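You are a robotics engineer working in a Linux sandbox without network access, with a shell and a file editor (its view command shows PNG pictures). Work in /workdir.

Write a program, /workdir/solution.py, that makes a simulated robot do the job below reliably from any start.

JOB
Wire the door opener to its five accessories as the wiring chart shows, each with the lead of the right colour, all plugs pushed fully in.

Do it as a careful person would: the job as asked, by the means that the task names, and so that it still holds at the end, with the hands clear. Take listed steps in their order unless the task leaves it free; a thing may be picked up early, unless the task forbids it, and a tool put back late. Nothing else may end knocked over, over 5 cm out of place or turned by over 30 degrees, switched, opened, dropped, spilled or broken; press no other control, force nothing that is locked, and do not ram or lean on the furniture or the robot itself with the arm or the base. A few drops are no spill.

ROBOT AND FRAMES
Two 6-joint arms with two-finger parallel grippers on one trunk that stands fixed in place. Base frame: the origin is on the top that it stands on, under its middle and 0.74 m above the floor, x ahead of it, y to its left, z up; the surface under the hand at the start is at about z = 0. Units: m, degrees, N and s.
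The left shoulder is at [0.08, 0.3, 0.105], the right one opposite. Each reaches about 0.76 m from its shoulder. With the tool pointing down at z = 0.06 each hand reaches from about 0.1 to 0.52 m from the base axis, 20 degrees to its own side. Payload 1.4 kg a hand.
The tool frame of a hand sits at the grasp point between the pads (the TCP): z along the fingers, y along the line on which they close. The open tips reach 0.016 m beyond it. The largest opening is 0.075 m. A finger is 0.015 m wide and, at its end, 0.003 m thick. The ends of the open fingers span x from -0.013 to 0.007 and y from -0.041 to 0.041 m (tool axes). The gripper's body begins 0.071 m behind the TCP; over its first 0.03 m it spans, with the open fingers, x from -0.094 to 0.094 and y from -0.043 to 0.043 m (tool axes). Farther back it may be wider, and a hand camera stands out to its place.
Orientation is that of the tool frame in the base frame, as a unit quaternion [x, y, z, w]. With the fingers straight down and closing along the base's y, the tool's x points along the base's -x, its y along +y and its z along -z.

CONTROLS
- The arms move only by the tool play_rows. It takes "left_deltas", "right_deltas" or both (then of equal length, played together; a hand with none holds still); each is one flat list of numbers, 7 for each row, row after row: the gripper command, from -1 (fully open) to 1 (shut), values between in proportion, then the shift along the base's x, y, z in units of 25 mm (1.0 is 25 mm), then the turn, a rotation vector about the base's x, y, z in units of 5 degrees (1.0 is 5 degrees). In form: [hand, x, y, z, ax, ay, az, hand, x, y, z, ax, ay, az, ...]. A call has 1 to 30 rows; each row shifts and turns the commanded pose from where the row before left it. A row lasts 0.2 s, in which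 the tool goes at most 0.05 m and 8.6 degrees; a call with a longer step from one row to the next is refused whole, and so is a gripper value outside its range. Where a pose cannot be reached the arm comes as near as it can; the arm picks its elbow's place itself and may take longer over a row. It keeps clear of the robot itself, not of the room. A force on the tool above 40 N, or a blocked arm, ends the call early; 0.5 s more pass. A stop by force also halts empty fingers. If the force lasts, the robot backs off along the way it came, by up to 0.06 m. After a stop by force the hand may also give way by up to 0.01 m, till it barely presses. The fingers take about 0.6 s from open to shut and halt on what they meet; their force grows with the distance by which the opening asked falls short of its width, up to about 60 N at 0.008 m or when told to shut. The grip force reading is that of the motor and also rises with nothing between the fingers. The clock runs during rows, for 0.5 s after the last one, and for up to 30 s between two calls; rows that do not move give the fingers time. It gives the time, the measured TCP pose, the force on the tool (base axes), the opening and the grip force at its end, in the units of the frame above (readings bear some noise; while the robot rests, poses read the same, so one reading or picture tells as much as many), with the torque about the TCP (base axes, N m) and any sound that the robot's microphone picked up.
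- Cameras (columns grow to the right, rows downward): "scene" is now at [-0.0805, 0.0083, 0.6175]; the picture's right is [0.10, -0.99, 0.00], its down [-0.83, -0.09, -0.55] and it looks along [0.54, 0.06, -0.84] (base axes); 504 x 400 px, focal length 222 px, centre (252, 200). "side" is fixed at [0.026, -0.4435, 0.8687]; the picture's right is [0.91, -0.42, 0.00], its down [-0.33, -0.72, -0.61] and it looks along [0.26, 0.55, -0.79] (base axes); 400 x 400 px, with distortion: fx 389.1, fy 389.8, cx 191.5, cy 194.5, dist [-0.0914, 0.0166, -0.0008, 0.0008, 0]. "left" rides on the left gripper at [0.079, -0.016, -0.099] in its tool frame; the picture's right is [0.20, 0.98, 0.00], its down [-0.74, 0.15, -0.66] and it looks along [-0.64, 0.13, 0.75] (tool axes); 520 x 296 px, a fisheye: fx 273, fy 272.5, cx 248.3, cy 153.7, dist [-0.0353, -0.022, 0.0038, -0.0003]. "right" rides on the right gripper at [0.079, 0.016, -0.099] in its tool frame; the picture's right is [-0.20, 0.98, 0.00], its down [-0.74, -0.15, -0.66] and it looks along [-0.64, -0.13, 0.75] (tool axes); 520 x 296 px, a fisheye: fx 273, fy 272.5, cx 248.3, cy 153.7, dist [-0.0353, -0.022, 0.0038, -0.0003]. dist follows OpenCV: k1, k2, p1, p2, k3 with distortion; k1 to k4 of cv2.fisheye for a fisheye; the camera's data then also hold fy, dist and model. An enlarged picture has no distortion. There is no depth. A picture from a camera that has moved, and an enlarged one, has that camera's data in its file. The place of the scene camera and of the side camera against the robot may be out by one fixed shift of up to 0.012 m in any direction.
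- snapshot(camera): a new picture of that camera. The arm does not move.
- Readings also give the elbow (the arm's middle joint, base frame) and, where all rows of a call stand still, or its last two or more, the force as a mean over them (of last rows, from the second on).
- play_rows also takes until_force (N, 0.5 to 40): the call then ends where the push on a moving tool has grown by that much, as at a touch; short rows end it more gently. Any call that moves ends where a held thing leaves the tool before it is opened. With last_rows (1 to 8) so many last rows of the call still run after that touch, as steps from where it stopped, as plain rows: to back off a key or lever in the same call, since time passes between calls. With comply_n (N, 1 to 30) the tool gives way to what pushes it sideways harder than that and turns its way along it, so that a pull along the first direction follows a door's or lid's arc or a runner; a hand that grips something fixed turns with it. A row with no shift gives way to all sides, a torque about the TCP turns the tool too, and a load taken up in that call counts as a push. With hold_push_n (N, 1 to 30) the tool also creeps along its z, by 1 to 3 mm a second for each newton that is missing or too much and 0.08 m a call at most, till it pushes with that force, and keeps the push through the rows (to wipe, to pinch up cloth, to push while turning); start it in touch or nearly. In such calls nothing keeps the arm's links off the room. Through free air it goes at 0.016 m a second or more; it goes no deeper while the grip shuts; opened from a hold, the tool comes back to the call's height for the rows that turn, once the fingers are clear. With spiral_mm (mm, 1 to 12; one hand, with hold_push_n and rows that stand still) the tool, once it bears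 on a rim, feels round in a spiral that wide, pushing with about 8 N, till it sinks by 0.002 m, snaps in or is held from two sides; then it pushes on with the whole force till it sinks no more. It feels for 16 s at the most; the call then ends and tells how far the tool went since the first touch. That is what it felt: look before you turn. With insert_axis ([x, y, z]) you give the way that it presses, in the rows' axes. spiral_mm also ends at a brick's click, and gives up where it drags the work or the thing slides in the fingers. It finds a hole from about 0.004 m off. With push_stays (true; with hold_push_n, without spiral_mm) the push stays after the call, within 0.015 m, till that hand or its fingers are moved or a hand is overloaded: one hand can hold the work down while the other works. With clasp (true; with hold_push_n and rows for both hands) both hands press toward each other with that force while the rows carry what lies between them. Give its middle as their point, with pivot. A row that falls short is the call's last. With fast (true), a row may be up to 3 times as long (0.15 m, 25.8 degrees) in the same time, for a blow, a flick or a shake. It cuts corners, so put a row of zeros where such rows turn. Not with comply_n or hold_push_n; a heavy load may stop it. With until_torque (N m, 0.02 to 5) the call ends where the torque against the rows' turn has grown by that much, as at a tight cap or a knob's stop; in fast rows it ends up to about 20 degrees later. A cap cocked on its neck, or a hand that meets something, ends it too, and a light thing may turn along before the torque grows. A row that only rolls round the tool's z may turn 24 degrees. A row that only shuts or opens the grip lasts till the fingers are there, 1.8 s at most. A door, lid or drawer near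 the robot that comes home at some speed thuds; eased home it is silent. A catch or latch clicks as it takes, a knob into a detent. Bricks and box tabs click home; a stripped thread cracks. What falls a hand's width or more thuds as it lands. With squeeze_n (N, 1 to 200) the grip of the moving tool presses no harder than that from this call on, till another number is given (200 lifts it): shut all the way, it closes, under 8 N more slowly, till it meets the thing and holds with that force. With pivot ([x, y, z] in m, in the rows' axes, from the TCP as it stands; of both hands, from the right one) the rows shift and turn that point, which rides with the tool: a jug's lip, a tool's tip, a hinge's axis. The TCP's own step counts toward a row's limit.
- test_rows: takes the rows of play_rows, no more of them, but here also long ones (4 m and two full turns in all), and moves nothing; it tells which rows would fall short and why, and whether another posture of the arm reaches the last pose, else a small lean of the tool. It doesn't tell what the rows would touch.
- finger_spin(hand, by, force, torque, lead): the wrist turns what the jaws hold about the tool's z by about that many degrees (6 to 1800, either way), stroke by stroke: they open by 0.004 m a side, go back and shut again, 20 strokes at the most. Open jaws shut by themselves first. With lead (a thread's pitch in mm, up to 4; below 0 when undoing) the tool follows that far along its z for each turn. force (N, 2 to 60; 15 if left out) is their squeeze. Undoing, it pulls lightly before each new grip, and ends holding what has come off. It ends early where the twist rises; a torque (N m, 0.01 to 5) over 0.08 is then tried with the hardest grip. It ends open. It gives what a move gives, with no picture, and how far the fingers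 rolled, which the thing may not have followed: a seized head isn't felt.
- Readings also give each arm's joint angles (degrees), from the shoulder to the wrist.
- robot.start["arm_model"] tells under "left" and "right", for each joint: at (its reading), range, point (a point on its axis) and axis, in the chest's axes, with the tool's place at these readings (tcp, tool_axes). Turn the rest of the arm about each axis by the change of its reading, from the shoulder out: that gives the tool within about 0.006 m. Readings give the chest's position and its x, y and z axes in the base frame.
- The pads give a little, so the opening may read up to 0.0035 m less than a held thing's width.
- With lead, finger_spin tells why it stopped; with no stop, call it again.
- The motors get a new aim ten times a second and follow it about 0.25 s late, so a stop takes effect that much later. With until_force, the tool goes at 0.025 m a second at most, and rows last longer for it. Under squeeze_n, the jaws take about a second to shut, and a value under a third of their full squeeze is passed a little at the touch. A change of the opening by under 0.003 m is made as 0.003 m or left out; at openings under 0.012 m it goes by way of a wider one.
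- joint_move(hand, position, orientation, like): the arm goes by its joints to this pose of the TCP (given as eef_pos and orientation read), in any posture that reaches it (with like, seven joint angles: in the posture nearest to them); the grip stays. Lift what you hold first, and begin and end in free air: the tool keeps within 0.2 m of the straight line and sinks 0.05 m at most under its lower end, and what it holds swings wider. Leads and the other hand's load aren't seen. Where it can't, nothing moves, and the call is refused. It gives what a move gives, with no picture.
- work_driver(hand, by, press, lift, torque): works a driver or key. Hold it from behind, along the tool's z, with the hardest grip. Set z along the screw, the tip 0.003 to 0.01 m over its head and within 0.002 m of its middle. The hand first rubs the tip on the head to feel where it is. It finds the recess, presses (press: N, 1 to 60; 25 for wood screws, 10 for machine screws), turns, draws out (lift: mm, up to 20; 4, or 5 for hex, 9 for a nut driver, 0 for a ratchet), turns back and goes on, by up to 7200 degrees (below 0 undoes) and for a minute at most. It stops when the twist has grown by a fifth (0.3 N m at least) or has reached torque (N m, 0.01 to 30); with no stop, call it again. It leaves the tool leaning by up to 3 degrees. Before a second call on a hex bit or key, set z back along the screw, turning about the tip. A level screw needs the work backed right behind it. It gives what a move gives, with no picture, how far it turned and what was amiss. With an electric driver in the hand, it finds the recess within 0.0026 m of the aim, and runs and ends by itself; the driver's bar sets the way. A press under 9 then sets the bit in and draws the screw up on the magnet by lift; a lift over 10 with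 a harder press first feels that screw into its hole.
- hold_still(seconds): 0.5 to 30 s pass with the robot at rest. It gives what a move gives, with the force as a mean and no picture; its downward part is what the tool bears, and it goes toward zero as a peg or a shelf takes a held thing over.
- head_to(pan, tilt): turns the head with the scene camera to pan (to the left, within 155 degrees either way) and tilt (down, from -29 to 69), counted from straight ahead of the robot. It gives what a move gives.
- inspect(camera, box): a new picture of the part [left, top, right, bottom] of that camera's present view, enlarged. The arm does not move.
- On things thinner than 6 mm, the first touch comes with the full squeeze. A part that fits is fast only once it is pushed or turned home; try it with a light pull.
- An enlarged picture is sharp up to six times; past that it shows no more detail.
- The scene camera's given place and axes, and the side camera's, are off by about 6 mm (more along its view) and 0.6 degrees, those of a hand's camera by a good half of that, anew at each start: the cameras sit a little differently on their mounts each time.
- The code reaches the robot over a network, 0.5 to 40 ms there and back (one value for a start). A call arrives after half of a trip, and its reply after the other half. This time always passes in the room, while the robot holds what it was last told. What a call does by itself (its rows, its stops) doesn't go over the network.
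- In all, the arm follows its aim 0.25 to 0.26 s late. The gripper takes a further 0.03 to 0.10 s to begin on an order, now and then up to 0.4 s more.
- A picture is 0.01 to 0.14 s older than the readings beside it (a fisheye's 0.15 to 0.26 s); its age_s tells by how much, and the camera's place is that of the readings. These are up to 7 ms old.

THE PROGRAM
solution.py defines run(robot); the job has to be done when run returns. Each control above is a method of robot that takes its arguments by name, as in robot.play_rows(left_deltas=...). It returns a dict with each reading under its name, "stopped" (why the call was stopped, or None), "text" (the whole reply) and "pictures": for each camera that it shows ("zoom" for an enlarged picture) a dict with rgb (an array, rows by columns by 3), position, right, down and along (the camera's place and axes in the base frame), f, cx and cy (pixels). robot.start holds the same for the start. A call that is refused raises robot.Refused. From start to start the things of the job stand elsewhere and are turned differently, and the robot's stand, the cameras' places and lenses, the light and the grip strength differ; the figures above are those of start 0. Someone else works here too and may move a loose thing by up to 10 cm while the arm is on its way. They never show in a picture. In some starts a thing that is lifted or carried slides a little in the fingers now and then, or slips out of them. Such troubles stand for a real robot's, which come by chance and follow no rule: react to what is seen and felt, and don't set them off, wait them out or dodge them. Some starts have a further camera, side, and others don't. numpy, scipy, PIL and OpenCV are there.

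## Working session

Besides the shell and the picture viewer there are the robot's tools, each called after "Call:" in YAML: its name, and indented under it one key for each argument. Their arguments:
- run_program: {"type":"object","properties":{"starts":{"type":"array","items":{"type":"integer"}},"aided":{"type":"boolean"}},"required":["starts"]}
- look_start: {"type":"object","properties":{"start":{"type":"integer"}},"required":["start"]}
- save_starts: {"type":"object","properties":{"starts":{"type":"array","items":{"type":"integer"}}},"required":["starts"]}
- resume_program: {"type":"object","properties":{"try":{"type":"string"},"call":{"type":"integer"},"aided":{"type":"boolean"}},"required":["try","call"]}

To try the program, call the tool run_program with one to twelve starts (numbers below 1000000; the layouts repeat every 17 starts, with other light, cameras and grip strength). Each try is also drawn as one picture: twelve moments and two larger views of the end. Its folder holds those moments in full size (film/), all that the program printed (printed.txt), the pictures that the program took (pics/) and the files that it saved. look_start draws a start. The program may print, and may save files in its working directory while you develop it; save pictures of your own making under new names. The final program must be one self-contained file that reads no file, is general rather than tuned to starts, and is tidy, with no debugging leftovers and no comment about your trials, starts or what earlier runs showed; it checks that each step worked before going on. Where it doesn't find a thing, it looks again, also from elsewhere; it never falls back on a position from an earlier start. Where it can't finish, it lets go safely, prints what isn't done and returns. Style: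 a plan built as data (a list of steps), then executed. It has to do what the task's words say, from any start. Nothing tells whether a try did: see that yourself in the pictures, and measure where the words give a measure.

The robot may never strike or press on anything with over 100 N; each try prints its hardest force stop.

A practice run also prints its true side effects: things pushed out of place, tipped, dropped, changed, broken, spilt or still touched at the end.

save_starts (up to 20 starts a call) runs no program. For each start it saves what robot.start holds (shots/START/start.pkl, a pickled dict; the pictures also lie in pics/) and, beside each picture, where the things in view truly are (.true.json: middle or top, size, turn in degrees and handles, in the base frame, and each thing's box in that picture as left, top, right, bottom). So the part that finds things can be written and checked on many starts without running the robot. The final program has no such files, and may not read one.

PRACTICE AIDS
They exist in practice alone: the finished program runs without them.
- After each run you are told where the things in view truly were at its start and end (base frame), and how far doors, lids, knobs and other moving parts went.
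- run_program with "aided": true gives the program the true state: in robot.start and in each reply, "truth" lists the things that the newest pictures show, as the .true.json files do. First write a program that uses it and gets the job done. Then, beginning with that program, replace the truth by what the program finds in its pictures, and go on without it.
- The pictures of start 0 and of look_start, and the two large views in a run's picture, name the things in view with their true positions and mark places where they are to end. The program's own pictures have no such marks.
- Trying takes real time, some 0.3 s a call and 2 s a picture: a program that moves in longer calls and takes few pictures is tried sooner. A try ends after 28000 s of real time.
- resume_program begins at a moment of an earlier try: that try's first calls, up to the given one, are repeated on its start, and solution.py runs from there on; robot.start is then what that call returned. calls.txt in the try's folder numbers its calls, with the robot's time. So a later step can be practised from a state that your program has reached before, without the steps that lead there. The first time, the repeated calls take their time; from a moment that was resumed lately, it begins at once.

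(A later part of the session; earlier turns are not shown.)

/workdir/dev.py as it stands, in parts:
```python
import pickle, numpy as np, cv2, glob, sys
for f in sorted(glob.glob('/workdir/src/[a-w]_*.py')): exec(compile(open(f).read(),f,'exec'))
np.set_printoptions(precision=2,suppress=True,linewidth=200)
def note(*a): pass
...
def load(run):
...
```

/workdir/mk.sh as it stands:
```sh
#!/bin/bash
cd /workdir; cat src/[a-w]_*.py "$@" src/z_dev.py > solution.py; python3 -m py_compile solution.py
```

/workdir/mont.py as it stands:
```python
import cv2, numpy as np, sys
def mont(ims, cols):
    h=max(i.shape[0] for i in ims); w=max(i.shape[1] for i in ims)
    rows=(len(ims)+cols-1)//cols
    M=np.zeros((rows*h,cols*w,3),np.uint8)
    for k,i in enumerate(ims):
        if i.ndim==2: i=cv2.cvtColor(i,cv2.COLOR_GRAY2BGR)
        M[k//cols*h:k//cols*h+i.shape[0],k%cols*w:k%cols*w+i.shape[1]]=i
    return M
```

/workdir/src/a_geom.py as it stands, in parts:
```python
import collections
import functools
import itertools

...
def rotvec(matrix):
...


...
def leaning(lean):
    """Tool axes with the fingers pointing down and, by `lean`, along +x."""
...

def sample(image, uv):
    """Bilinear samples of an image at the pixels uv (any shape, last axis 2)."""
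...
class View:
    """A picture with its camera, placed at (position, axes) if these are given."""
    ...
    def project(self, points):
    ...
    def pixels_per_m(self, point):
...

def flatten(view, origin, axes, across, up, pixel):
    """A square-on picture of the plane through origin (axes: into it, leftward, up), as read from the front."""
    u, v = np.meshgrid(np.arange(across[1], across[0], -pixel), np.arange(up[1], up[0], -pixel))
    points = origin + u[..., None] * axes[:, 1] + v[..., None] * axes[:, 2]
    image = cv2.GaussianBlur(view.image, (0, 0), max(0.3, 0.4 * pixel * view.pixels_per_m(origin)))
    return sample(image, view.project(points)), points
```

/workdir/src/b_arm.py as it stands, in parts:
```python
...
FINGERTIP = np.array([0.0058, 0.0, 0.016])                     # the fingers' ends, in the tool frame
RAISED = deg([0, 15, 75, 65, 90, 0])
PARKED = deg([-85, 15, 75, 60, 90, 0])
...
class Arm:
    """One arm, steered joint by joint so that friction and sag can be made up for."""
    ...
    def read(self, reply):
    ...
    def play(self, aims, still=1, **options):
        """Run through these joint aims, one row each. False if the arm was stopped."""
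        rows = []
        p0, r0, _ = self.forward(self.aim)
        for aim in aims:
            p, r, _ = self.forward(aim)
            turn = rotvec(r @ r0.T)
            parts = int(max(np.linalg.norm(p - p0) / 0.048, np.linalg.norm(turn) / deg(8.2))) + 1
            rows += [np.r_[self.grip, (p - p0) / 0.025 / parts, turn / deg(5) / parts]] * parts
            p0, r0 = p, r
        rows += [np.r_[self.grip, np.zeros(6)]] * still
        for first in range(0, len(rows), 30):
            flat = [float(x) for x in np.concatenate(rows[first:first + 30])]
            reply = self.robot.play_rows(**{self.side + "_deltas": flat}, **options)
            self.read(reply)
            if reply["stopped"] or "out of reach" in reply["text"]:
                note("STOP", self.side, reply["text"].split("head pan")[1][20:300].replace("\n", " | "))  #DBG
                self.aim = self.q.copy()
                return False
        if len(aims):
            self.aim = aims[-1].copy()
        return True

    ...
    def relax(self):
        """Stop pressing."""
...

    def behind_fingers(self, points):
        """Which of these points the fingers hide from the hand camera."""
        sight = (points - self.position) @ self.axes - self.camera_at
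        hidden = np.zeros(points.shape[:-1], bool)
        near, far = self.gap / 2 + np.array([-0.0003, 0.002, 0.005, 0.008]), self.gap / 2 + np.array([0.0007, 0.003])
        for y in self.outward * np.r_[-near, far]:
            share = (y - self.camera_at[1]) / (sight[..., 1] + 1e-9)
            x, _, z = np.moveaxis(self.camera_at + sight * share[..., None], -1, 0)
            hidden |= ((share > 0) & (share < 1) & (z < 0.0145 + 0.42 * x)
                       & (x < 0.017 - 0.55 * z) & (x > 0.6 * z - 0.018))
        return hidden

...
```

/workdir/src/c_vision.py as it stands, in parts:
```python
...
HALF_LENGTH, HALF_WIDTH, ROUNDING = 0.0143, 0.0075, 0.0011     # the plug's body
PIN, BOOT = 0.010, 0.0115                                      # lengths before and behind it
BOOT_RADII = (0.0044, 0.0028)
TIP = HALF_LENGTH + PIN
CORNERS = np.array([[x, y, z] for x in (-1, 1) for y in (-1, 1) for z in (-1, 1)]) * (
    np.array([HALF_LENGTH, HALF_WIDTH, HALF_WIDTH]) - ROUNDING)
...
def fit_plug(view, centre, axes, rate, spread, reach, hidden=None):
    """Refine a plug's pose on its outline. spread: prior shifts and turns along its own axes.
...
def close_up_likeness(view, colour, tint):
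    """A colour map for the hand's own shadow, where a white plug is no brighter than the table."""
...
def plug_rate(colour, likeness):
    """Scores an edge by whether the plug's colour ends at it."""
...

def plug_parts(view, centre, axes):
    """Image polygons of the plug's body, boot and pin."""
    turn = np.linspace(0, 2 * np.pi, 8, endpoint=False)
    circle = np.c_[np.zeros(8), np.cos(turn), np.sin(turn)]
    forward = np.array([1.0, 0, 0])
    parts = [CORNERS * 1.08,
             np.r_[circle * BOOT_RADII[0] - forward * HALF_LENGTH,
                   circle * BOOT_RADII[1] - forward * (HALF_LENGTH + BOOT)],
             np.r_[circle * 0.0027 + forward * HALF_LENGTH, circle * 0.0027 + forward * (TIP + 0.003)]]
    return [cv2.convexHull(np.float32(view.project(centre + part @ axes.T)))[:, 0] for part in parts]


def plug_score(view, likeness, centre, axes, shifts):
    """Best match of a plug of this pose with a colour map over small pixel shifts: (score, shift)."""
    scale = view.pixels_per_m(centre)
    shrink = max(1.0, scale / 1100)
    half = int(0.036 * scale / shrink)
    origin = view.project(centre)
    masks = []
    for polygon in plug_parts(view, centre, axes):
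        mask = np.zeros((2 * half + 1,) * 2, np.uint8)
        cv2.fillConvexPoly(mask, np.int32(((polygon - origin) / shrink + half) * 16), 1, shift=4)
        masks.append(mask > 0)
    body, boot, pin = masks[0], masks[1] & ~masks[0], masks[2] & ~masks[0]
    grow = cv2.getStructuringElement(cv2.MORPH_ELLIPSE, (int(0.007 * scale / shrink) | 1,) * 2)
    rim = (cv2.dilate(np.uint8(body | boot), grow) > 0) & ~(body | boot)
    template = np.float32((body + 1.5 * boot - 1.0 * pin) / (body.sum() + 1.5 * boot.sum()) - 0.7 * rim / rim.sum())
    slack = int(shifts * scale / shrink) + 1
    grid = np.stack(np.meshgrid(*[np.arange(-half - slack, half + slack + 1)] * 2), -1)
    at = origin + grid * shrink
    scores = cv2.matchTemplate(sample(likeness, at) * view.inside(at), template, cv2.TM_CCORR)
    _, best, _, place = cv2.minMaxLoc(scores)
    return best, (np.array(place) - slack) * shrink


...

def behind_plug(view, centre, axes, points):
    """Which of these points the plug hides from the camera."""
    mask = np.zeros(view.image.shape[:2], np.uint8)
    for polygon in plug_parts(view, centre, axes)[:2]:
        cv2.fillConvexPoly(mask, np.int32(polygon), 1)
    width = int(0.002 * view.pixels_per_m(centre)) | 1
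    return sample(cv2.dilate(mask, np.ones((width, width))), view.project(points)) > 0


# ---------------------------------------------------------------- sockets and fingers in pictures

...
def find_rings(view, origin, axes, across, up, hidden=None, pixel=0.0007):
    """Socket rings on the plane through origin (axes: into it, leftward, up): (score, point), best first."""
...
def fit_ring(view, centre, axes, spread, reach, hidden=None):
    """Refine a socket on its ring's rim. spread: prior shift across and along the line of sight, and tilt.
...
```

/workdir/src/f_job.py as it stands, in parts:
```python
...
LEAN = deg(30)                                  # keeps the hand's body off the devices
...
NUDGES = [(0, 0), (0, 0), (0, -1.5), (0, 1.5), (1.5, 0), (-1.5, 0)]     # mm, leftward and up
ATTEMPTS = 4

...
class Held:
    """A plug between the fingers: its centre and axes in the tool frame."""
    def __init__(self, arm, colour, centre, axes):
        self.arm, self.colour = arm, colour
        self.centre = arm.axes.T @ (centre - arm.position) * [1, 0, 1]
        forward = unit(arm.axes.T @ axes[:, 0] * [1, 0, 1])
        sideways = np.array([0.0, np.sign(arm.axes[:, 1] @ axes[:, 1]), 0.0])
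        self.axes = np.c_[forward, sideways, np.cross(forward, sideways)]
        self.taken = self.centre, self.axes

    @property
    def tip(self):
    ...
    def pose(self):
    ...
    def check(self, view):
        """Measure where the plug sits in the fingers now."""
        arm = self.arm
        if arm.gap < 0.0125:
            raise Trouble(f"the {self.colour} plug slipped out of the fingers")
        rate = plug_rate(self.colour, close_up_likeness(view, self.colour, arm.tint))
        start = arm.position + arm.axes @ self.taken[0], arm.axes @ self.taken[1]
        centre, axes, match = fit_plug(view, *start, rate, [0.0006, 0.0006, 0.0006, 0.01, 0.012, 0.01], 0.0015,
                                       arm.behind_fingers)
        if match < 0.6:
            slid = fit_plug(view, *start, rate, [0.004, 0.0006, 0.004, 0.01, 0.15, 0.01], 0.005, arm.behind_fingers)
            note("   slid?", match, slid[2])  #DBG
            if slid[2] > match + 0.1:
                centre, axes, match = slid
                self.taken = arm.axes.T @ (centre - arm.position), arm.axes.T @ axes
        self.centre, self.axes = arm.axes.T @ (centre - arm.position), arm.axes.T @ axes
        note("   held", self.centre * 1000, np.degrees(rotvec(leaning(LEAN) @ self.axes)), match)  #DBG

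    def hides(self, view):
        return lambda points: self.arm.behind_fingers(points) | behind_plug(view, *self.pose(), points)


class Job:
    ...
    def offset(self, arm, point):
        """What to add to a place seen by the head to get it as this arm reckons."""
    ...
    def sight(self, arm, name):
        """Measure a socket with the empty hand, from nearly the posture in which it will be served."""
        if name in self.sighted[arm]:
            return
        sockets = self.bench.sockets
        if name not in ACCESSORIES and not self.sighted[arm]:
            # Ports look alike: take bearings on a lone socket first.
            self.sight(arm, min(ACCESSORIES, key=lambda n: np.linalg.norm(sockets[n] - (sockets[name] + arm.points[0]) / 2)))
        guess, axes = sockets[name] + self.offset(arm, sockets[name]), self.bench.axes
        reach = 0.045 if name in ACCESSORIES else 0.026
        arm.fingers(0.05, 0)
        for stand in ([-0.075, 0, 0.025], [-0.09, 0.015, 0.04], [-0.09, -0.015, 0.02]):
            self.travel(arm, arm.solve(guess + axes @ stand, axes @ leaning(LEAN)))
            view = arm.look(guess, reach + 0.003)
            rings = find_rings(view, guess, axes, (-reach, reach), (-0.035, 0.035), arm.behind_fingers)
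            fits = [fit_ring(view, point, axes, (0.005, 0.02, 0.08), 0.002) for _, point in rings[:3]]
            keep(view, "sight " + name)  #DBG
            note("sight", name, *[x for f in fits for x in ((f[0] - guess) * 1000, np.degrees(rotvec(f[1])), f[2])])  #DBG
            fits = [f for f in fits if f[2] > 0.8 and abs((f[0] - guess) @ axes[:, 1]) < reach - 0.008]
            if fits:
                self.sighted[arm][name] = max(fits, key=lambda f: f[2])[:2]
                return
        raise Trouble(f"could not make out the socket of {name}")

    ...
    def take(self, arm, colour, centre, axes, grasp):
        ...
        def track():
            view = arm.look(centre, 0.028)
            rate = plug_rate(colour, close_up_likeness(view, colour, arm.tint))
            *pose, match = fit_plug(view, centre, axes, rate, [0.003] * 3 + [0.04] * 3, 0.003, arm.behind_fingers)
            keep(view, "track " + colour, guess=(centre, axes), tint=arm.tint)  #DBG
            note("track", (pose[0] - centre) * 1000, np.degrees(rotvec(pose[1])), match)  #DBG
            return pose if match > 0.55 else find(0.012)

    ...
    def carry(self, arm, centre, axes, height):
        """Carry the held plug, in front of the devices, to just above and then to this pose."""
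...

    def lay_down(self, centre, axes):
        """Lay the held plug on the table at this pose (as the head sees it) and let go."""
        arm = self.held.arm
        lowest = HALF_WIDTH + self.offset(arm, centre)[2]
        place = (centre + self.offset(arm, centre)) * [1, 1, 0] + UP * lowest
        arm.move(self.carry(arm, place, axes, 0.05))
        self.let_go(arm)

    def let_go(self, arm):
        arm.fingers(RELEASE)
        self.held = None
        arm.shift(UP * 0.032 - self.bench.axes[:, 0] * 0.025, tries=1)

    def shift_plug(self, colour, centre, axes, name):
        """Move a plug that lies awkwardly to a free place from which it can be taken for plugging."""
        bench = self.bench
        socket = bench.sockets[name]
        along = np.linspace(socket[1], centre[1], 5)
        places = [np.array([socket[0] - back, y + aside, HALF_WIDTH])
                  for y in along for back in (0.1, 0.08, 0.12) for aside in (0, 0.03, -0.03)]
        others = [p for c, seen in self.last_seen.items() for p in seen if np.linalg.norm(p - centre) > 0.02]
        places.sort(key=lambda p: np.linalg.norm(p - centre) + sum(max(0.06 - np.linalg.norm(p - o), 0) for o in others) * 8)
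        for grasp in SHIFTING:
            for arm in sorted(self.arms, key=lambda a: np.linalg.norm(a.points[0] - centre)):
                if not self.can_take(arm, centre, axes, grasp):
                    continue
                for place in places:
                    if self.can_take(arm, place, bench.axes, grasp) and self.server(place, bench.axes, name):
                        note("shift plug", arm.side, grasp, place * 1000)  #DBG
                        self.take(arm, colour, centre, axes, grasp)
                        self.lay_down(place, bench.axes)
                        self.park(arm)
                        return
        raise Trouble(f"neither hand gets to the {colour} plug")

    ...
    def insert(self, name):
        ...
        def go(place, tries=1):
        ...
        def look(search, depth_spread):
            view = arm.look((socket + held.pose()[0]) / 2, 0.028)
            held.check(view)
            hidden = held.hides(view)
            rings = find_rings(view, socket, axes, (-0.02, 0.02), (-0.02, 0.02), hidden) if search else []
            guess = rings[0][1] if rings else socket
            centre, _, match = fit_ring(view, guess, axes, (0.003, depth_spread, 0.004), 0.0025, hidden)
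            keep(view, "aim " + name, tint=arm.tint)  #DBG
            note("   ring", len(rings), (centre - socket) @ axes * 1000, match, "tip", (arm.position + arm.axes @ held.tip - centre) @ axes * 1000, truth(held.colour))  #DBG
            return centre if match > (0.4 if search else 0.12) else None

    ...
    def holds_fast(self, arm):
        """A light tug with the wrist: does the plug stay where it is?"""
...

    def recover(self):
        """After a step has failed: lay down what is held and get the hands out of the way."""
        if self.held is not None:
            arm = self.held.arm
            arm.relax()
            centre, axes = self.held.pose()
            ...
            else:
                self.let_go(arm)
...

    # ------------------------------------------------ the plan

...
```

```bash
cd /workdir && python3 - <<'EOF'
import re
def sub(path, old, new, count=1):
    s=open(path).read()
    assert s.count(old)>=1, (path, old[:60])
    open(path,'w').write(s.replace(old,new) if count==0 else s.replace(old,new,count))
a='src/a_geom.py'; b='src/b_arm.py'; c='src/c_vision.py'; f='src/f_job.py'
sub(a,'''def flatten(view''','''def covered(view, solids, margin=0.0005):
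    """A test for which points fall, in this view, on the picture of these convex solids."""
    mask = np.zeros(view.image.shape[:2], np.uint8)
    for solid in solids:
        cv2.fillConvexPoly(mask, np.int32(cv2.convexHull(np.float32(view.project(solid)))), 1)
    width = int(2 * margin * view.pixels_per_m(solids[0][0])) | 1
    mask = cv2.dilate(mask, np.ones((width, width)))
    return lambda points: sample(mask, view.project(points)) > 0


def flatten(view''')
s=open(b).read()
i=s.index('    def behind_fingers'); 
s=s[:i]+'''    def finger(self, far=False):
        """The finger on the camera's side, or the far one, as convex solids."""
        side = self.outward if far else -self.outward
        return [self.position + (piece + [0, self.gap / 2, 0]) * [1, side, 1] @ self.axes.T for piece in FINGER]

    def look(self, points, half):
        """The hand camera's view of `half` metres around these points, in the arm's own reckoning."""
        lens, points = self.lens, np.atleast_2d(points)
        lens.position, lens.axes = self.position + self.axes @ self.camera_at, self.axes @ self.camera_axes
        uv = lens.project(points)
        reach = np.clip(np.ptp(uv, axis=0).max() / 2 + half * lens.pixels_per_m(points[0]), 44, 147)
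        uv = np.clip((uv.min(0) + uv.max(0)) / 2, reach, lens.size - reach)
        reply = self.robot.inspect(camera=self.side, box=[int(round(x)) for x in np.r_[uv - reach, uv + reach]])
        self.snapped |= "snap" in reply["text"]
        return View(reply["pictures"]["zoom"], lens.position, lens.axes)
'''
s=s.replace('''RAISED =''','''FINGER = np.array([[[6, 0, 16], [4, 3, 16], [-13, 0, 8], [7, 0.7, -8], [-23, 0, -8], [4, 8, -8]],
                   [[7, 4, -50], [-48, 3, -50], [4, 28, -50], [7, 0.7, -8], [-23, 0, -8], [4, 8, -8]]]) / 1000
RAISED =''')
s=s.replace('''note("STOP", self.side, reply["text"].split("head pan")[1][20:300].replace("\\n", " | "))  #DBG''','''note("STOP", self.side, reply["stopped"], self.position * 1000, self.force, "out of reach" in reply["text"])  #DBG''')
open(b,'w').write(s)

s=open(c).read()
i=s.index('def plug_parts'); j=s.index('def plug_score')
s=s[:i]+'''def plug_parts(centre, axes):
    """The plug's body, boot and pin as convex solids."""
    turn = np.linspace(0, 2 * np.pi, 8, endpoint=False)
    circle = np.c_[np.zeros(8), np.cos(turn), np.sin(turn)]
    forward = np.array([1.0, 0, 0])
    parts = [CORNERS * 1.08,
             np.r_[circle * BOOT_RADII[0] - forward * HALF_LENGTH,
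                   circle * BOOT_RADII[1] - forward * (HALF_LENGTH + BOOT)],
             np.r_[circle * 0.0027 + forward * HALF_LENGTH, circle * 0.0027 + forward * (TIP + 0.003)]]
    return [centre + part @ axes.T for part in parts]


'''+s[j:]
s=s.replace('''    for polygon in plug_parts(view, centre, axes):
        mask = np.zeros((2 * half + 1,) * 2, np.uint8)
''','''    for part in plug_parts(centre, axes):
        polygon = cv2.convexHull(np.float32(view.project(part)))[:, 0]
        mask = np.zeros((2 * half + 1,) * 2, np.uint8)
''')
i=s.index('def behind_plug'); j=s.index('# ---------------------------------------------------------------- sockets and fingers')
s=s[:i]+s[j:]
open(c,'w').write(s)

s=open(f).read()
s=s.replace('''        centre, axes, match = fit_plug(view, *start, rate, [0.0006, 0.0006, 0.0006, 0.01, 0.012, 0.01], 0.0015,
                                       arm.behind_fingers)''','''        hidden = covered(view, arm.finger())
        centre, axes, match = fit_plug(view, *start, rate, [0.0006] * 3 + [0.01, 0.012, 0.01], 0.0015, hidden)''')
s=s.replace("0.005, arm.behind_fingers)","0.005, hidden)")
s=s.replace('''    def hides(self, view):
        return lambda points: self.arm.behind_fingers(points) | behind_plug(view, *self.pose(), points)
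''','''    def hides(self, view):
        return covered(view, self.arm.finger() + self.arm.finger(far=True) + plug_parts(*self.pose())[:2], 0.0008)
''')
s=s.replace("(-0.035, 0.035), arm.behind_fingers)","(-0.035, 0.035))")
s=s.replace('''0.002,
                                    arm.behind_fingers)''','''0.002,
                                    covered(view, arm.finger()))''')
s=s.replace("0.003, arm.behind_fingers)","0.003, covered(view, arm.finger()))")
s=s.replace("view = arm.look((socket + held.pose()[0]) / 2, 0.028)","view = arm.look([socket, held.pose()[0] - inward * HALF_LENGTH], 0.015)")
open(f,'w').write(s)
EOF
grep -n "behind_" src/[a-w]_*.py
cat > t3.py <<'EOF'
from dev import *
from mont import *
st,calls,V=load('016_start0')
class R: start=st
arm=Arm(R,'left'); arm.camera_at=arm.camera_at+np.array([-1.3,0.1,0.2])*1e-3
gaps=[];g=None
for n,k,r in calls:
    if 'left_finger_gap' in r: g=r['left_finger_gap']
    if n=='inspect': gaps.append(g)
ims=[]
for i,v in enumerate(V):
    if not v.tag.startswith('aim') or not V[i-1].tag.startswith('track'): continue
    arm.gap=gaps[i]; arm.axes=v.axes@arm.camera_axes.T; arm.position=v.position-arm.axes@arm.camera_at; arm.tint=v.extra['tint']
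    t=V[i-1]; col=t.tag.split()[1]
    tool=t.axes@arm.camera_axes.T; tp=t.position-tool@arm.camera_at
    rate=plug_rate(col,close_up_likeness(t,col,arm.tint))
    c,a,m=fit_plug(t,*t.extra['guess'],rate,[0.003]*3+[0.04]*3,0.003)
    h=Held(arm,col,arm.position+arm.axes@(tool.T@(c-tp)),arm.axes@tool.T@a)
    c0,a0=h.centre,h.axes
    note=print
    h.check(v)
    hidden=h.hides(v)
    guess=h.pose()[0]+np.array([0.0243+0.026,0.005,0.004])
    rings=find_rings(v,guess,np.eye(3),(-0.02,0.02),(-0.02,0.02),hidden)
    print(i,v.tag,c0*1000,np.degrees(rotvec(leaning(LEAN)@a0)),len(rings),[round(r[0],2) for r in rings])
    if rings: print('    ',fit_ring(v,rings[0][1],np.eye(3),(0.003,0.003,0.004),0.0025,hidden)[2])
    im=np.uint8(v.image[:,:,::-1]).copy()
    for uv,ok,seen in v.marks:
        for p,o,s in zip(uv,ok,seen):
            if s: cv2.circle(im,tuple(np.round(p*8).astype(int)),14,(0,255,0) if o else (255,0,255),-1,cv2.LINE_AA,3)
    ims.append(im)
M=mont(ims[::2][:8],4); cv2.imwrite('v/a.png',cv2.resize(M,None,fx=0.77,fy=0.77,interpolation=cv2.INTER_AREA))
EOF
python3 t3.py
```

```text
21 aim port 1 [-5.09  0.   17.38] [ 0. -0.  0.] 1 [np.float32(0.93)]
     0.8194444444444444
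29 aim port 1 [-6.73  0.   16.51] [ 0.   -3.72  0.  ] 1 [np.float32(0.94)]
     0.875
38 aim port 1 [-8.35 -0.   15.95] [ 0.   -8.56  0.  ] 1 [np.float32(0.95)]
     0.8888888888888888
51 aim port 1 [-5.42 -0.   12.42] [  0.   -10.52   0.  ] 1 [np.float32(0.92)]
     0.7777777777777778
61 aim BEAM RECEIVER [-8.14  0.   17.32] [ 0.   -1.67  0.  ] 1 [np.float32(0.93)]
     0.8333333333333334
69 aim BEAM RECEIVER [-4.1   0.   16.76] [0.   1.17 0.  ] 1 [np.float32(0.93)]
     0.875
77 aim BEAM RECEIVER [-4.45  0.   17.7 ] [0.   1.79 0.  ] 1 [np.float32(0.93)]
     0.8472222222222222
86 aim BEAM RECEIVER [-3.79 -0.   16.04] [0.   1.12 0.  ] 1 [np.float32(0.92)]
     0.8472222222222222
97 aim port 2 [-4.93  0.   19.35] [ 0.   -0.21  0.  ] 1 [np.float32(0.94)]
     0.5694444444444444
107 aim port 2 [-7.48  0.   17.28] [ 0.   -2.57  0.  ] 1 [np.float32(0.94)]
     0.7083333333333334
115 aim port 2 [-7.51 -0.   17.56] [ 0.   -1.93  0.  ] 1 [np.float32(0.94)]
     0.8472222222222222
124 aim port 2 [-5.16 -0.   17.28] [ 0.   -0.52  0.  ] 1 [np.float32(0.94)]
     0.7916666666666666
134 aim BEAM SENDER [-3.86 -0.   16.38] [ 0.   -2.12  0.  ] 1 [np.float32(0.94)]
     0.5972222222222222
144 aim BEAM SENDER [-14.55  -0.    22.04] [ 0.   -2.06  0.  ] 1 [np.float32(0.95)]
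     0.7916666666666666
```

View /workdir/v/a.png

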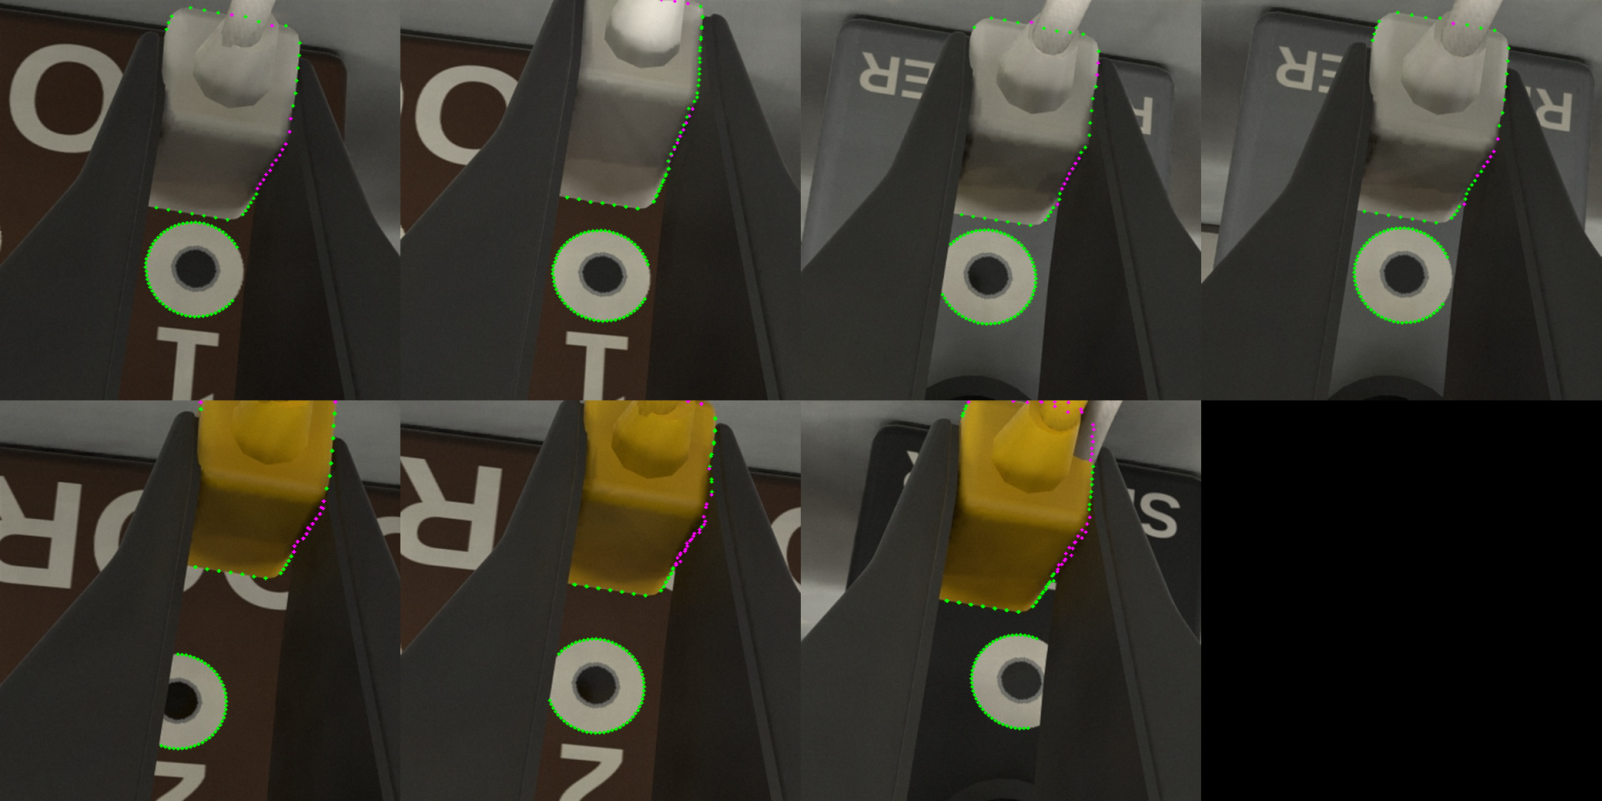

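```bash
cd /workdir && cat > ed.py <<'EOF'
def sub(path, old, new):
    path='/workdir/src/'+path
    s=open(path).read()
    assert s.count(old)==1, (path, s.count(old), old[:70])
    open(path,'w').write(s.replace(old,new))
def between(path, first, last, new):
    path='/workdir/src/'+path
    s=open(path).read()
    i=s.index(first); j=s.index(last,i) if last else len(s)
    open(path,'w').write(s[:i]+new+s[j:])
A,B,C,D,E,F,Z='a_geom.py b_arm.py c_vision.py d_text.py e_bench.py f_job.py z_dev.py'.split()
EOF
python3 - <<'EOF'
from ed import *
sub(F,"        hidden = covered(view, arm.finger())\n","        hidden = covered(view, arm.finger() + arm.finger(far=True))\n")
sub(F,"        self.taken = self.centre, self.axes\n","        self.taken = self.centre, self.axes\n        self.source = centre, axes\n")
between(F,"    def lay_down(","    def let_go",'''    def lay_down(self, centre, axes):
        """Lay the held plug on the table at this pose (as its arm reckons) and let go."""
        arm = self.held.arm
        arm.move(self.carry(arm, centre, axes, 0.05))
        self.let_go(arm)

''')
sub(F,"self.lay_down(place, bench.axes)","self.lay_down(place + self.offset(arm, place), bench.axes)")
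between(F,"    def recover(","    # ------------------------------------------------ the plan",'''    def put_back(self):
        """Lay a plug that is still in the hand back where it came from; one that sticks in a socket stays."""
        if self.held is not None:
            arm = self.held.arm
            arm.relax()
            if arm.gap > 0.004 and self.held.pose()[0][2] > self.held.source[0][2] + 0.012 and not self.holds_fast(arm):
                self.lay_down(*self.held.source)

    def recover(self):
        """After a step has failed: lay down what is held and get the hands out of the way."""
        moves = [self.put_back, lambda: self.held and self.let_go(self.held.arm)]
        if self.bench.sockets:
            moves += [functools.partial(self.park, arm) for arm in self.arms for _ in range(2)]
        for move in moves:
            with contextlib.suppress(Trouble):
                move()

''')
sub(A,"import collections\n","import collections\nimport contextlib\n")
sub(F,"ATTEMPTS = 4","ATTEMPTS = 2")
EOF
./mk.sh
```

```text
(no output)
```

Call:
run_program:
  starts: [0]
  aided: true

```text
start 0: the program ran to its end; ended at 512 s after 439 calls; force stops 1, the hardest at 44 N; side effects: none; picture: runs/017_start0/film.png
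truly, at the start (base frame, m): yellow lead middle [0.161, 0.079, 0.003]; yellow plug middle [0.261, 0.04, 0.008], turned -83.0 degrees; yellow plug middle [0.25, 0.139, 0.008], turned -83.0 degrees; white lead middle [0.222, 0.265, 0.003]; white plug middle [0.319, 0.217, 0.008], turned -89.0 degrees; white plug middle [0.316, 0.317, 0.008], turned -89.0 degrees; red lead middle [0.215, -0.102, 0.003]; red plug middle [0.321, -0.087, 0.008], turned -110.0 degrees; red plug middle [0.287, -0.181, 0.008], turned -110.0 degrees; purple lead middle [0.254, 0.071, 0.003]; purple plug middle [0.336, 0.142, 0.008], turned -77.0 degrees; purple plug middle [0.358, 0.044, 0.008], turned -77.0 degrees; orange lead middle [0.275, -0.207, 0.003]; orange plug middle [0.373, -0.163, 0.008], turned -94.0 degrees; orange plug middle [0.366, -0.263, 0.008], turned -94.0 degrees; wiring chart middle [0.66, 0.119, 0.168], turned -85.0 degrees
truly, at the end (base frame, m): yellow lead middle [0.336, 0.139, 0.02]; yellow plug middle [0.399, 0.111, 0.045], turned -92.0 degrees; yellow plug middle [0.393, 0.259, 0.008], turned -66.0 degrees; white lead middle [0.326, 0.237, 0.04]; white plug middle [0.4, 0.149, 0.045], turned -87.0 degrees; white plug middle [0.4, 0.244, 0.045], turned -88.0 degrees; red lead middle [0.34, -0.093, 0.047]; red plug middle [0.399, 0.029, 0.045], turned -86.0 degrees; red plug middle [0.398, -0.131, 0.045], turned -87.0 degrees; purple lead middle [0.254, -0.105, 0.006]; purple plug middle [0.325, -0.001, 0.008], turned -55.0 degrees; purple plug middle [0.359, -0.16, 0.022], turned -92.0 degrees; orange lead middle [0.3, -0.246, 0.014]; orange plug middle [0.381, -0.165, 0.008], turned -80.0 degrees; orange plug middle [0.4, -0.305, 0.044], turned -90.0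 degrees
trouble: plug the yellow lead into BEAM SENDER the plug did not snap home in BEAM SENDER
trouble: plug the yellow lead into BEAM SENDER neither hand gets to the yellow plug
trouble: plug the red lead into WALL BUTTON the plug did not snap home in WALL BUTTON
trouble: plug the red lead into WALL BUTTON neither hand gets to the red plug
trouble: plug the purple lead into port 5 lost sight of the socket of port 5
trouble: plug the purple lead into port 5 the purple plug is not where it was seen
trouble: plug the purple lead into KEYPAD lost sight of the socket of KEYPAD
trouble: plug the purple lead into KEYPAD the purple plug is not where it was seen
trouble: plug the orange lead into port 6 neither hand gets to the orange plug
trouble: plug the orange lead into port 6 neither hand gets to the orange plug
Not done: plug the yellow lead into BEAM SENDER (neither hand gets to the yellow plug)
Not done: plug the red lead into WALL BUTTON (neither hand gets to the red plug)
Not done: plug the purple lead into port 5 (the purple plug is not where it was seen)
Not done: plug the purple lead into KEYPAD (the purple plug is not where it was seen)
Not done: plug the orange lead into port 6 (neither hand gets to the orange plug)
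```

```bash
cd /workdir; grep -v -E "shift left|\[view" runs/017_start0/notes.txt | sed -n 12,175p | cut -c1-190
```

```text
== plug the white lead into port 1 None
loose white 0.68 [320.9 203.4   7.5] 0.00 0.65 [318.1 302.4   7.5] 0.00
sight BEAM RECEIVER [-0.3 11.5  4.0] [-0.0 -2.4 -0.6] 1.00
sight port 1 [-3.0 -2.9 -0.6] [-0.0 -0.7 -1.2] 1.00
find 0.92 [ 3.1  0.9 -1.5] [323.7 215.9  10.1] [-0.7 -0.2  0.2] 0.95
track [-1.7 -0.6 -0.5] [-0.3  0.0  0.3] 0.92
track [ 0.6  0.9 -1.5] [-0.2 -0.2  0.1] 0.94
grip 14.10 [-4.5  0.0 16.7] [0.0 0.2 0.0]
   held [-4.4  0.4 16.2] [-0.1  0.1 -0.2] 0.87
   ring 1 [ 1.2 -0.8  0.8] 0.90 tip [-30.1  -5.1  -4.6] 359,145,43/-3/0
   held [-4.5  0.3 16.3] [ 0.0  0.1 -0.5] 0.92
   ring 0 [-0.7  3.8 -0.8] 0.33 tip [-10.6  -4.8   1.4] 376,146,48/-1/1
   held [-4.4  0.4 16.2] [-0.2  0.2 -0.1] 0.91
   ring 0 [-0.2  0.2 -0.4] 0.24 tip [-6.2  0.5  0.6] 381,150,47/0/0
   touch [ 4.9 -0.0  0.1] 392,149,46/0/1
   tug [-0.1  0.1  0.2  1.2 -0.1 -0.0]
   MISS [ 4.7 -0.9  0.1]
   held [-4.5  0.4 16.5] [-0.0  0.2 -0.0] 0.91
   ring 0 [ 0.1 -2.8 -0.4] 0.31 tip [-16.1   5.2  -3.1] 377,155,41/0/-1
   held [-4.5  0.4 16.4] [-0.1  0.3  0.0] 0.87
   ring 0 [-0.5  0.9 -0.8] 0.25 tip [-4.3 -1.8  2.2] 388,149,47/0/-1
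   touch [ 0.4  1.2 -2.2] 392,149,43/0/-2
   tug [ 0.1 -0.0  0.0  1.4  0.0 -0.0]
   MISS [ 0.1  0.1 -1.7]
   held [-4.4  0.4 16.4] [-0.0  0.3  0.1] 0.83
   ring 0 [ 0.3 -0.5  0.9] 0.36 tip [-14.3   1.5  -2.8] 379,152,43/0/-3
   held [-4.4  0.4 16.2] [-0.2  0.1  0.0] 0.88
   ring 0 [-0.4  2.1  0.1] 0.32 tip [-3.9 -2.2 -2.0] 388,148,44/0/-3
   touch [ 0.9  0.4 -0.8] 392,150,46/1/-4
   tug [ 0.0 -0.0 -0.0  0.1 -0.0  0.0]
STOP left stopped in row 8 (left hand): the arm was blocked; the commanded pose is now the measured one [389.0 147.4  59.9] [-0.6 -0.3 -2.0] False
   push 20 [-16.6   1.0  -2.3] 396,150,46/1/-3
   SOUND ['heard: snap']
   push 24 [-22.3  -0.5   4.7] 400,150,46/1/-2
== plug the white lead into BEAM RECEIVER 83.70
loose white 0.74 [325.9 297.5   7.5] 36.00
find 0.94 [ 1.1  4.9 -2.1] [326.7 313.9   9.4] [-0.5  0.9 39.4] 0.86
track [-1.2  0.3 -1.0] [-0.2  0.5 39.5] 0.94
track [-0.1  0.9 -0.6] [-0.1  0.3 39.4] 0.86
grip 14.10 [-6.3 -0.0 16.1] [ 0.0 -0.6  0.0]
   held [-6.8  0.2 16.0] [-0.3 -0.2  0.2] 0.95
   ring 1 [ 0.8 -1.5 -0.1] 0.60 tip [-25.8  -3.2  -2.8] 400,150,45/1/-1 365,241,43/-1/2
   held [-6.6  0.1 16.0] [-0.1 -0.6  0.2] 0.90
   ring 0 [-0.6  3.4 -1.1] 0.28 tip [-10.7  -0.9   1.4] 400,150,45/1/-1 379,244,46/0/3
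   held [-6.3  0.2 15.9] [ 0.1 -1.2 -0.4] 0.86
   ring 0 [-0.2  0.8 -0.4] 0.24 tip [-5.0  0.6  0.7] 400,150,45/1/-1 385,246,45/0/2
   touch [ 3.1 -0.1 -0.9] 400,150,45/1/-1 393,245,44/0/2
STOP left stopped in row 5 (left hand): the arm was blocked; the commanded pose is now the measured one [385.6 245.0  56.2] [ 0.7 -0.5 -2.6] False
   tug [ 0.1 -0.0 -0.0  0.1  0.0 -0.0]
   SOUND ['heard: snap']
STOP left stopped in row 8 (left hand): the arm was blocked (hand on something outside); the commanded pose is now the measured one [389.6 245.0  56.6] [ 1.3 -0.8 -3.0] False
   push 20 [-20.0   1.2  -1.0] 400,150,45/1/-1 400,245,44/1/3
== plug the yellow lead into port 2 123.40
loose yellow 0.80 [251.8 125.5   7.5] 12.00 0.76 [263.5  25.9   7.5] 12.00
sight port 2 [-2.2 -1.0  1.8] [ 0.0 -2.2 -0.7] 1.00
find 0.94 [ 3.5 -0.5 -4.8] [261.5  33.1   7.9] [-2.2  0.6  5.2] 0.94
track [-0.7  1.4  1.5] [-1.4  1.1  5.3] 0.95
track [ 1.2  0.8 -0.7] [-1.2  0.7  5.5] 0.86
track [-0.9  0.5 -0.0] [-1.2  0.7  5.4] 0.86
track [-0.1  0.0 -0.2] [-1.1  0.8  5.4] 0.88
grip 14.10 [-2.2  0.0 18.5] [0.0 0.6 0.0]
   held [-2.3  0.4 18.2] [-0.0  1.0 -0.3] 0.87
   ring 1 [ 1.3  1.6 -1.0] 0.74 tip [-29.0  -1.8 -10.4] 358,108,37/-2/0
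   held [-2.1  0.4 18.2] [-0.1  0.9 -0.1] 0.87
   ring 0 [-0.2  1.3 -0.4] 0.40 tip [-11.9  -0.5  -3.4] 374,109,43/-1/1
   held [-2.0  0.4 18.0] [-0.2  0.9 -0.1] 0.87
   ring 0 [-0.2  0.3 -0.4] 0.29 tip [-6.5  0.1 -0.7] 380,110,45/0/2
   touch [ 5.5 -1.1  1.0] 391,108,47/1/2
   tug [-0.0  0.0  0.1  0.9  0.0  0.0]
STOP left stopped in row 8 (left hand): the arm was blocked; the commanded pose is now the measured one [383.8 108.0  63.8] [-0.4  0.1 -0.3] False
   push 20 [-18.1   1.5  -0.5] 391,110,47/1/2
STOP left stopped in row 8 (left hand): the arm was blocked; the commanded pose is now the measured one [384.1 108.3  63.9] [-0.6 -1.0 -0.7] False
   push 24 [-22.8  -0.5  -0.5] 391,111,47/1/2
   SOUND ['heard: snap']
   push 28 [-21.9  -1.2   4.0] 400,110,44/1/3
== plug the yellow lead into BEAM SENDER 173.30
loose yellow 0.82 [259.2 139.5   7.5] 36.00
sight BEAM SENDER [-0.1  2.2 -0.6] [ 0.0 -2.4 -1.2] 1.00
find 0.92 [ 0.5  1.2 -3.0] [256.4 149.3   7.9] [-2.5  2.1 31.4] 0.94
track [-0.7  0.2  0.4] [-1.8  2.1 31.5] 0.95
track [ 1.7  1.8 -1.4] [-1.2  1.3 31.9] 0.86
track [ 0.9  0.8 -0.0] [-1.4  0.3 31.5] 0.91
grip 14.30 [-4.2  0.0 17.5] [ 0.0 -1.6  0.0]
   held [-4.6  0.6 16.7] [-0.4 -1.5  0.2] 0.83
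   ring 0 [0.7 3.4 0.7] 0.33 tip [-27.7 -15.8  -4.4] 400,110,44/1/3 360,324,43/-1/1
   held [-4.6  0.6 16.7] [-0.4 -1.5  0.1] 0.83
   ring 1 [-1.5  3.4 -1.0] 0.71 tip [-31.6 -10.0  -9.8] 400,110,44/1/3 355,329,36/0/0
   held [-4.4  0.5 16.7] [-0.3 -1.6  0.2] 0.83
   ring 0 [0.2 0.1 0.5] 0.33 tip [-14.8   2.2  -2.2] 400,110,44/1/3 372,341,44/2/2
   held [-4.5  0.6 16.7] [-0.5 -1.8  0.2] 0.83
   ring 0 [ 0.4 -2.7  0.3] 0.31 tip [-7.0  0.5 -0.8] 400,110,44/1/3 379,339,46/1/2
   touch [ 4.5 -0.3 -0.5] 400,110,44/1/3 391,338,46/1/2
STOP left stopped in row 5 (left hand): the arm was blocked; the commanded pose is now the measured one [384.6 339.3  59.6] [-0.3 -0.6  0.4] False
   tug [ 0.0 -0.1  0.0  0.9 -0.0  0.1]
STOP left stopped in row 8 (left hand): the arm was blocked; the commanded pose is now the measured one [384.7 339.2  59.8] [-0.5 -0.2 -0.4] False
   push 20 [-16.9   0.2  -0.8] 400,110,44/0/3 392,339,47/1/2
   push 24 [-21.9   0.8   4.1] 400,110,44/0/3 396,340,44/1/3
   push 28 [-30.4   0.3  11.3] 400,110,44/0/3 396,340,44/1/3
STOP left stopped in row 4 (left hand): the arm was blocked (hand on something outside); the commanded pose is now the measured one [388.8 340.1  56.8] [ 0.5  0.0 -2.0] False
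   push 31 [ 0.5  0.0 -2.0] 400,110,44/0/3 396,340,44/1/3
STOP left stopped in row 8 (left hand): the arm was blocked (hand on something outside); the commanded pose is now the measured one [389.0 340.2  56.9] [ 0.1 -0.3 -1.2] False
   push 34 [-28.9   0.6  13.4] 400,110,44/0/3 396,340,44/0/3
STOP left stopped in row 8 (left hand): the arm was blocked (hand on something outside); the commanded pose is now the measured one [389.7 340.2  57.0] [ 0.8  0.5 -3.2] False
   push 37 [-33.1   1.3  14.0] 400,110,44/0/3 396,340,44/0/3
STOP left stopped in row 8 (left hand): the arm was blocked (hand on something outside); the commanded pose is now the measured one [390.1 340.3  57.2] [ 1.4  0.4 -0.5] False
   push 40 [-34.7   2.2  17.0] 400,110,44/0/3 396,340,44/0/3
STOP left stopped in row 7 (left hand): the arm was blocked (hand on something outside); the commanded pose is now the measured one [391.0 340.3  57.4] [-0.7 -0.6  1.3] False
   push 44 [-0.7 -0.6  1.3] 400,110,44/0/3 396,340,44/0/3
TROUBLE the plug did not snap home in BEAM SENDER
   tug [-0.0  0.0 -0.0  0.1  0.0 -0.0]
== plug the yellow lead into BEAM SENDER 241.80
loose yellow
loose yellow
loose yellow 0.62 [418.6 348.7   7.5] -156.00 0.55 [417.0 105.2   7.5] 168.00
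TROUBLE neither hand gets to the yellow plug
== plug the red lead into WALL BUTTON None
loose red 0.80 [ 285.7 -194.2    7.5] -24.00 0.79 [319.7 -99.8   7.5] -24.00
sight WALL BUTTON [-3.8 17.8  3.6] [-0.0  0.8 -1.7] 1.00
find 0.92 [ 7.4  1.1 -2.9] [ 289.3 -175.3    8.2] [  2.3   2.3 -21.9] 0.95
track [ 0.4 -2.5 -0.7] [  2.3   1.1 -22.0] 0.94
track [ 1.2 -0.8 -0.9] [  1.8   0.2 -22.4] 0.80
track [-0.4 -0.2 -0.3] [  1.8   0.3 -22.4] 0.80
track [-0.0 -0.1 -0.1] [  1.7   0.2 -22.4] 0.78
grip 14.10 [-4.6 -0.0 19.8] [ 0.0 -3.1  0.0]
   held [-5.8 -0.6 19.7] [-0.1 -2.1 -0.2] 0.81
   ring 1 [ 1.2 -0.9 -1.2] 0.94 tip [-29.2   5.4  -6.1] 359,-125,43/2/-3
   held [-5.6 -0.5 19.4] [ 0.1 -2.2  0.1] 0.85
   ring 0 [-0.3 -0.1 -0.6] 0.38 tip [-12.8   3.2   0.9] 375,-127,48/1/-2
   held [-5.4 -0.5 19.3] [ 0.0 -2.8  0.1] 0.85
   ring 0 [ 0.1 -0.1  0.4] 0.35 tip [-7.5  2.4 -0.6] 381,-128,47/0/-2
   touch [ 3.2  0.2 -1.7] 391,-130,46/-1/-2
   tug [ 0.3  0.2 -0.1  0.3  0.7  0.8]
   push 20 [-18.9  -5.3  -4.6] 396,-128,45/-5/1
   push 24 [-24.2  -4.7  -3.0] 396,-128,45/-5/1
   push 28 [-26.5  -3.4   7.4] 397,-128,45/-6/1
   push 31 [-29.5  -3.4  13.1] 397,-128,45/-6/1
STOP right stopped in row 5 (right hand): the arm was blocked; the commanded pose is now the measured one [ 388.2 -123.1   59.9] [-2.7  0.1  1.2] False
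   push 34 [-32.8  -3.6  13.7] 397,-128,45/-6/1
STOP right stopped in row 8 (right hand): the arm was blocked; the commanded pose is now the measured one [ 389.9 -123.5   59.7] [-3.5  1.0  2.5] False
   push 37 [-33.8  -1.2  16.1] 398,-128,44/-6/2
STOP right stopped in row 8 (right hand): the arm was blocked; the commanded pose is now the measured one [ 389.6 -123.5   59.7] [-0.7  0.9 -0.7] False
   push 40 [-34.8   1.8  18.3] 398,-128,44/-6/2
STOP right stopped in row 8 (right hand): the force on the tool passed its limit at 44 N (the readings are from after the stop); the commanded pose is now the measured one [ 390.0 -123.7   5
   push 44 [-36.2   1.1  18.6] 399,-128,44/-6/2
TROUBLE the plug did not snap home in WALL BUTTON
   tug [-0.0 -0.0  0.0  0.0 -0.1 -0.0]
== plug the red lead into WALL BUTTON 305.80
loose red 0.81 [335.8 -85.5   7.5] 0.00 0.71 [ 425.9 -152.5    7.5] -180.00
TROUBLE neither hand gets to the red plug
== plug the red lead into port 4 None
loose red 0.81 [335.8 -85.5   7.5] 0.00 0.69 [ 424.8 -152.1    7.5] -180.00
sight port 4 [-0.3 -0.5 -0.7] [-0.0 -0.1 -2.2] 1.00 [ -3.1   2.1 -23.7] [ -0.3 -17.4  -2.8] 0.74
find 0.92 [10.5  2.8 -2.7] [342.5 -64.9   8.4] [2.4 0.5 2.6] 0.86
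track [-0.9 -1.6 -0.5] [ 2.0 -0.4  2.3] 0.94
track [ 1.9 -1.3 -1.1] [ 1.9 -1.1  2.2] 0.80
track [ 0.9 -0.2 -0.7] [ 1.8 -1.5  2.2] 0.73
track [ 1.0 -0.3 -0.8] [ 1.8 -1.9  2.1] 0.72
grip 14.10 [ 8.4 -0.0 12.4] [ 0.0 -2.6  0.0]
   slid? 0.00 0.03
   held [ 8.4 -0.0 12.4] [ 0.0 -2.6 -0.0] 0.00
   ring 1 [-0.7  2.3 -0.2] 0.57 tip [-23.5   2.9 -11.2] 382,33,39/3/1 399,-131,45/3/-1
   slid? 0.02 0.03
   held [ 8.3 -1.2 12.2] [-0.1 -2.6 -0.2] 0.02
   ring 0 [ 0.6 -2.3  1.9] 0.28 tip [-11.5  -1.4  -5.8] 392,29,45/1/1 399,-131,45/3/-1
```

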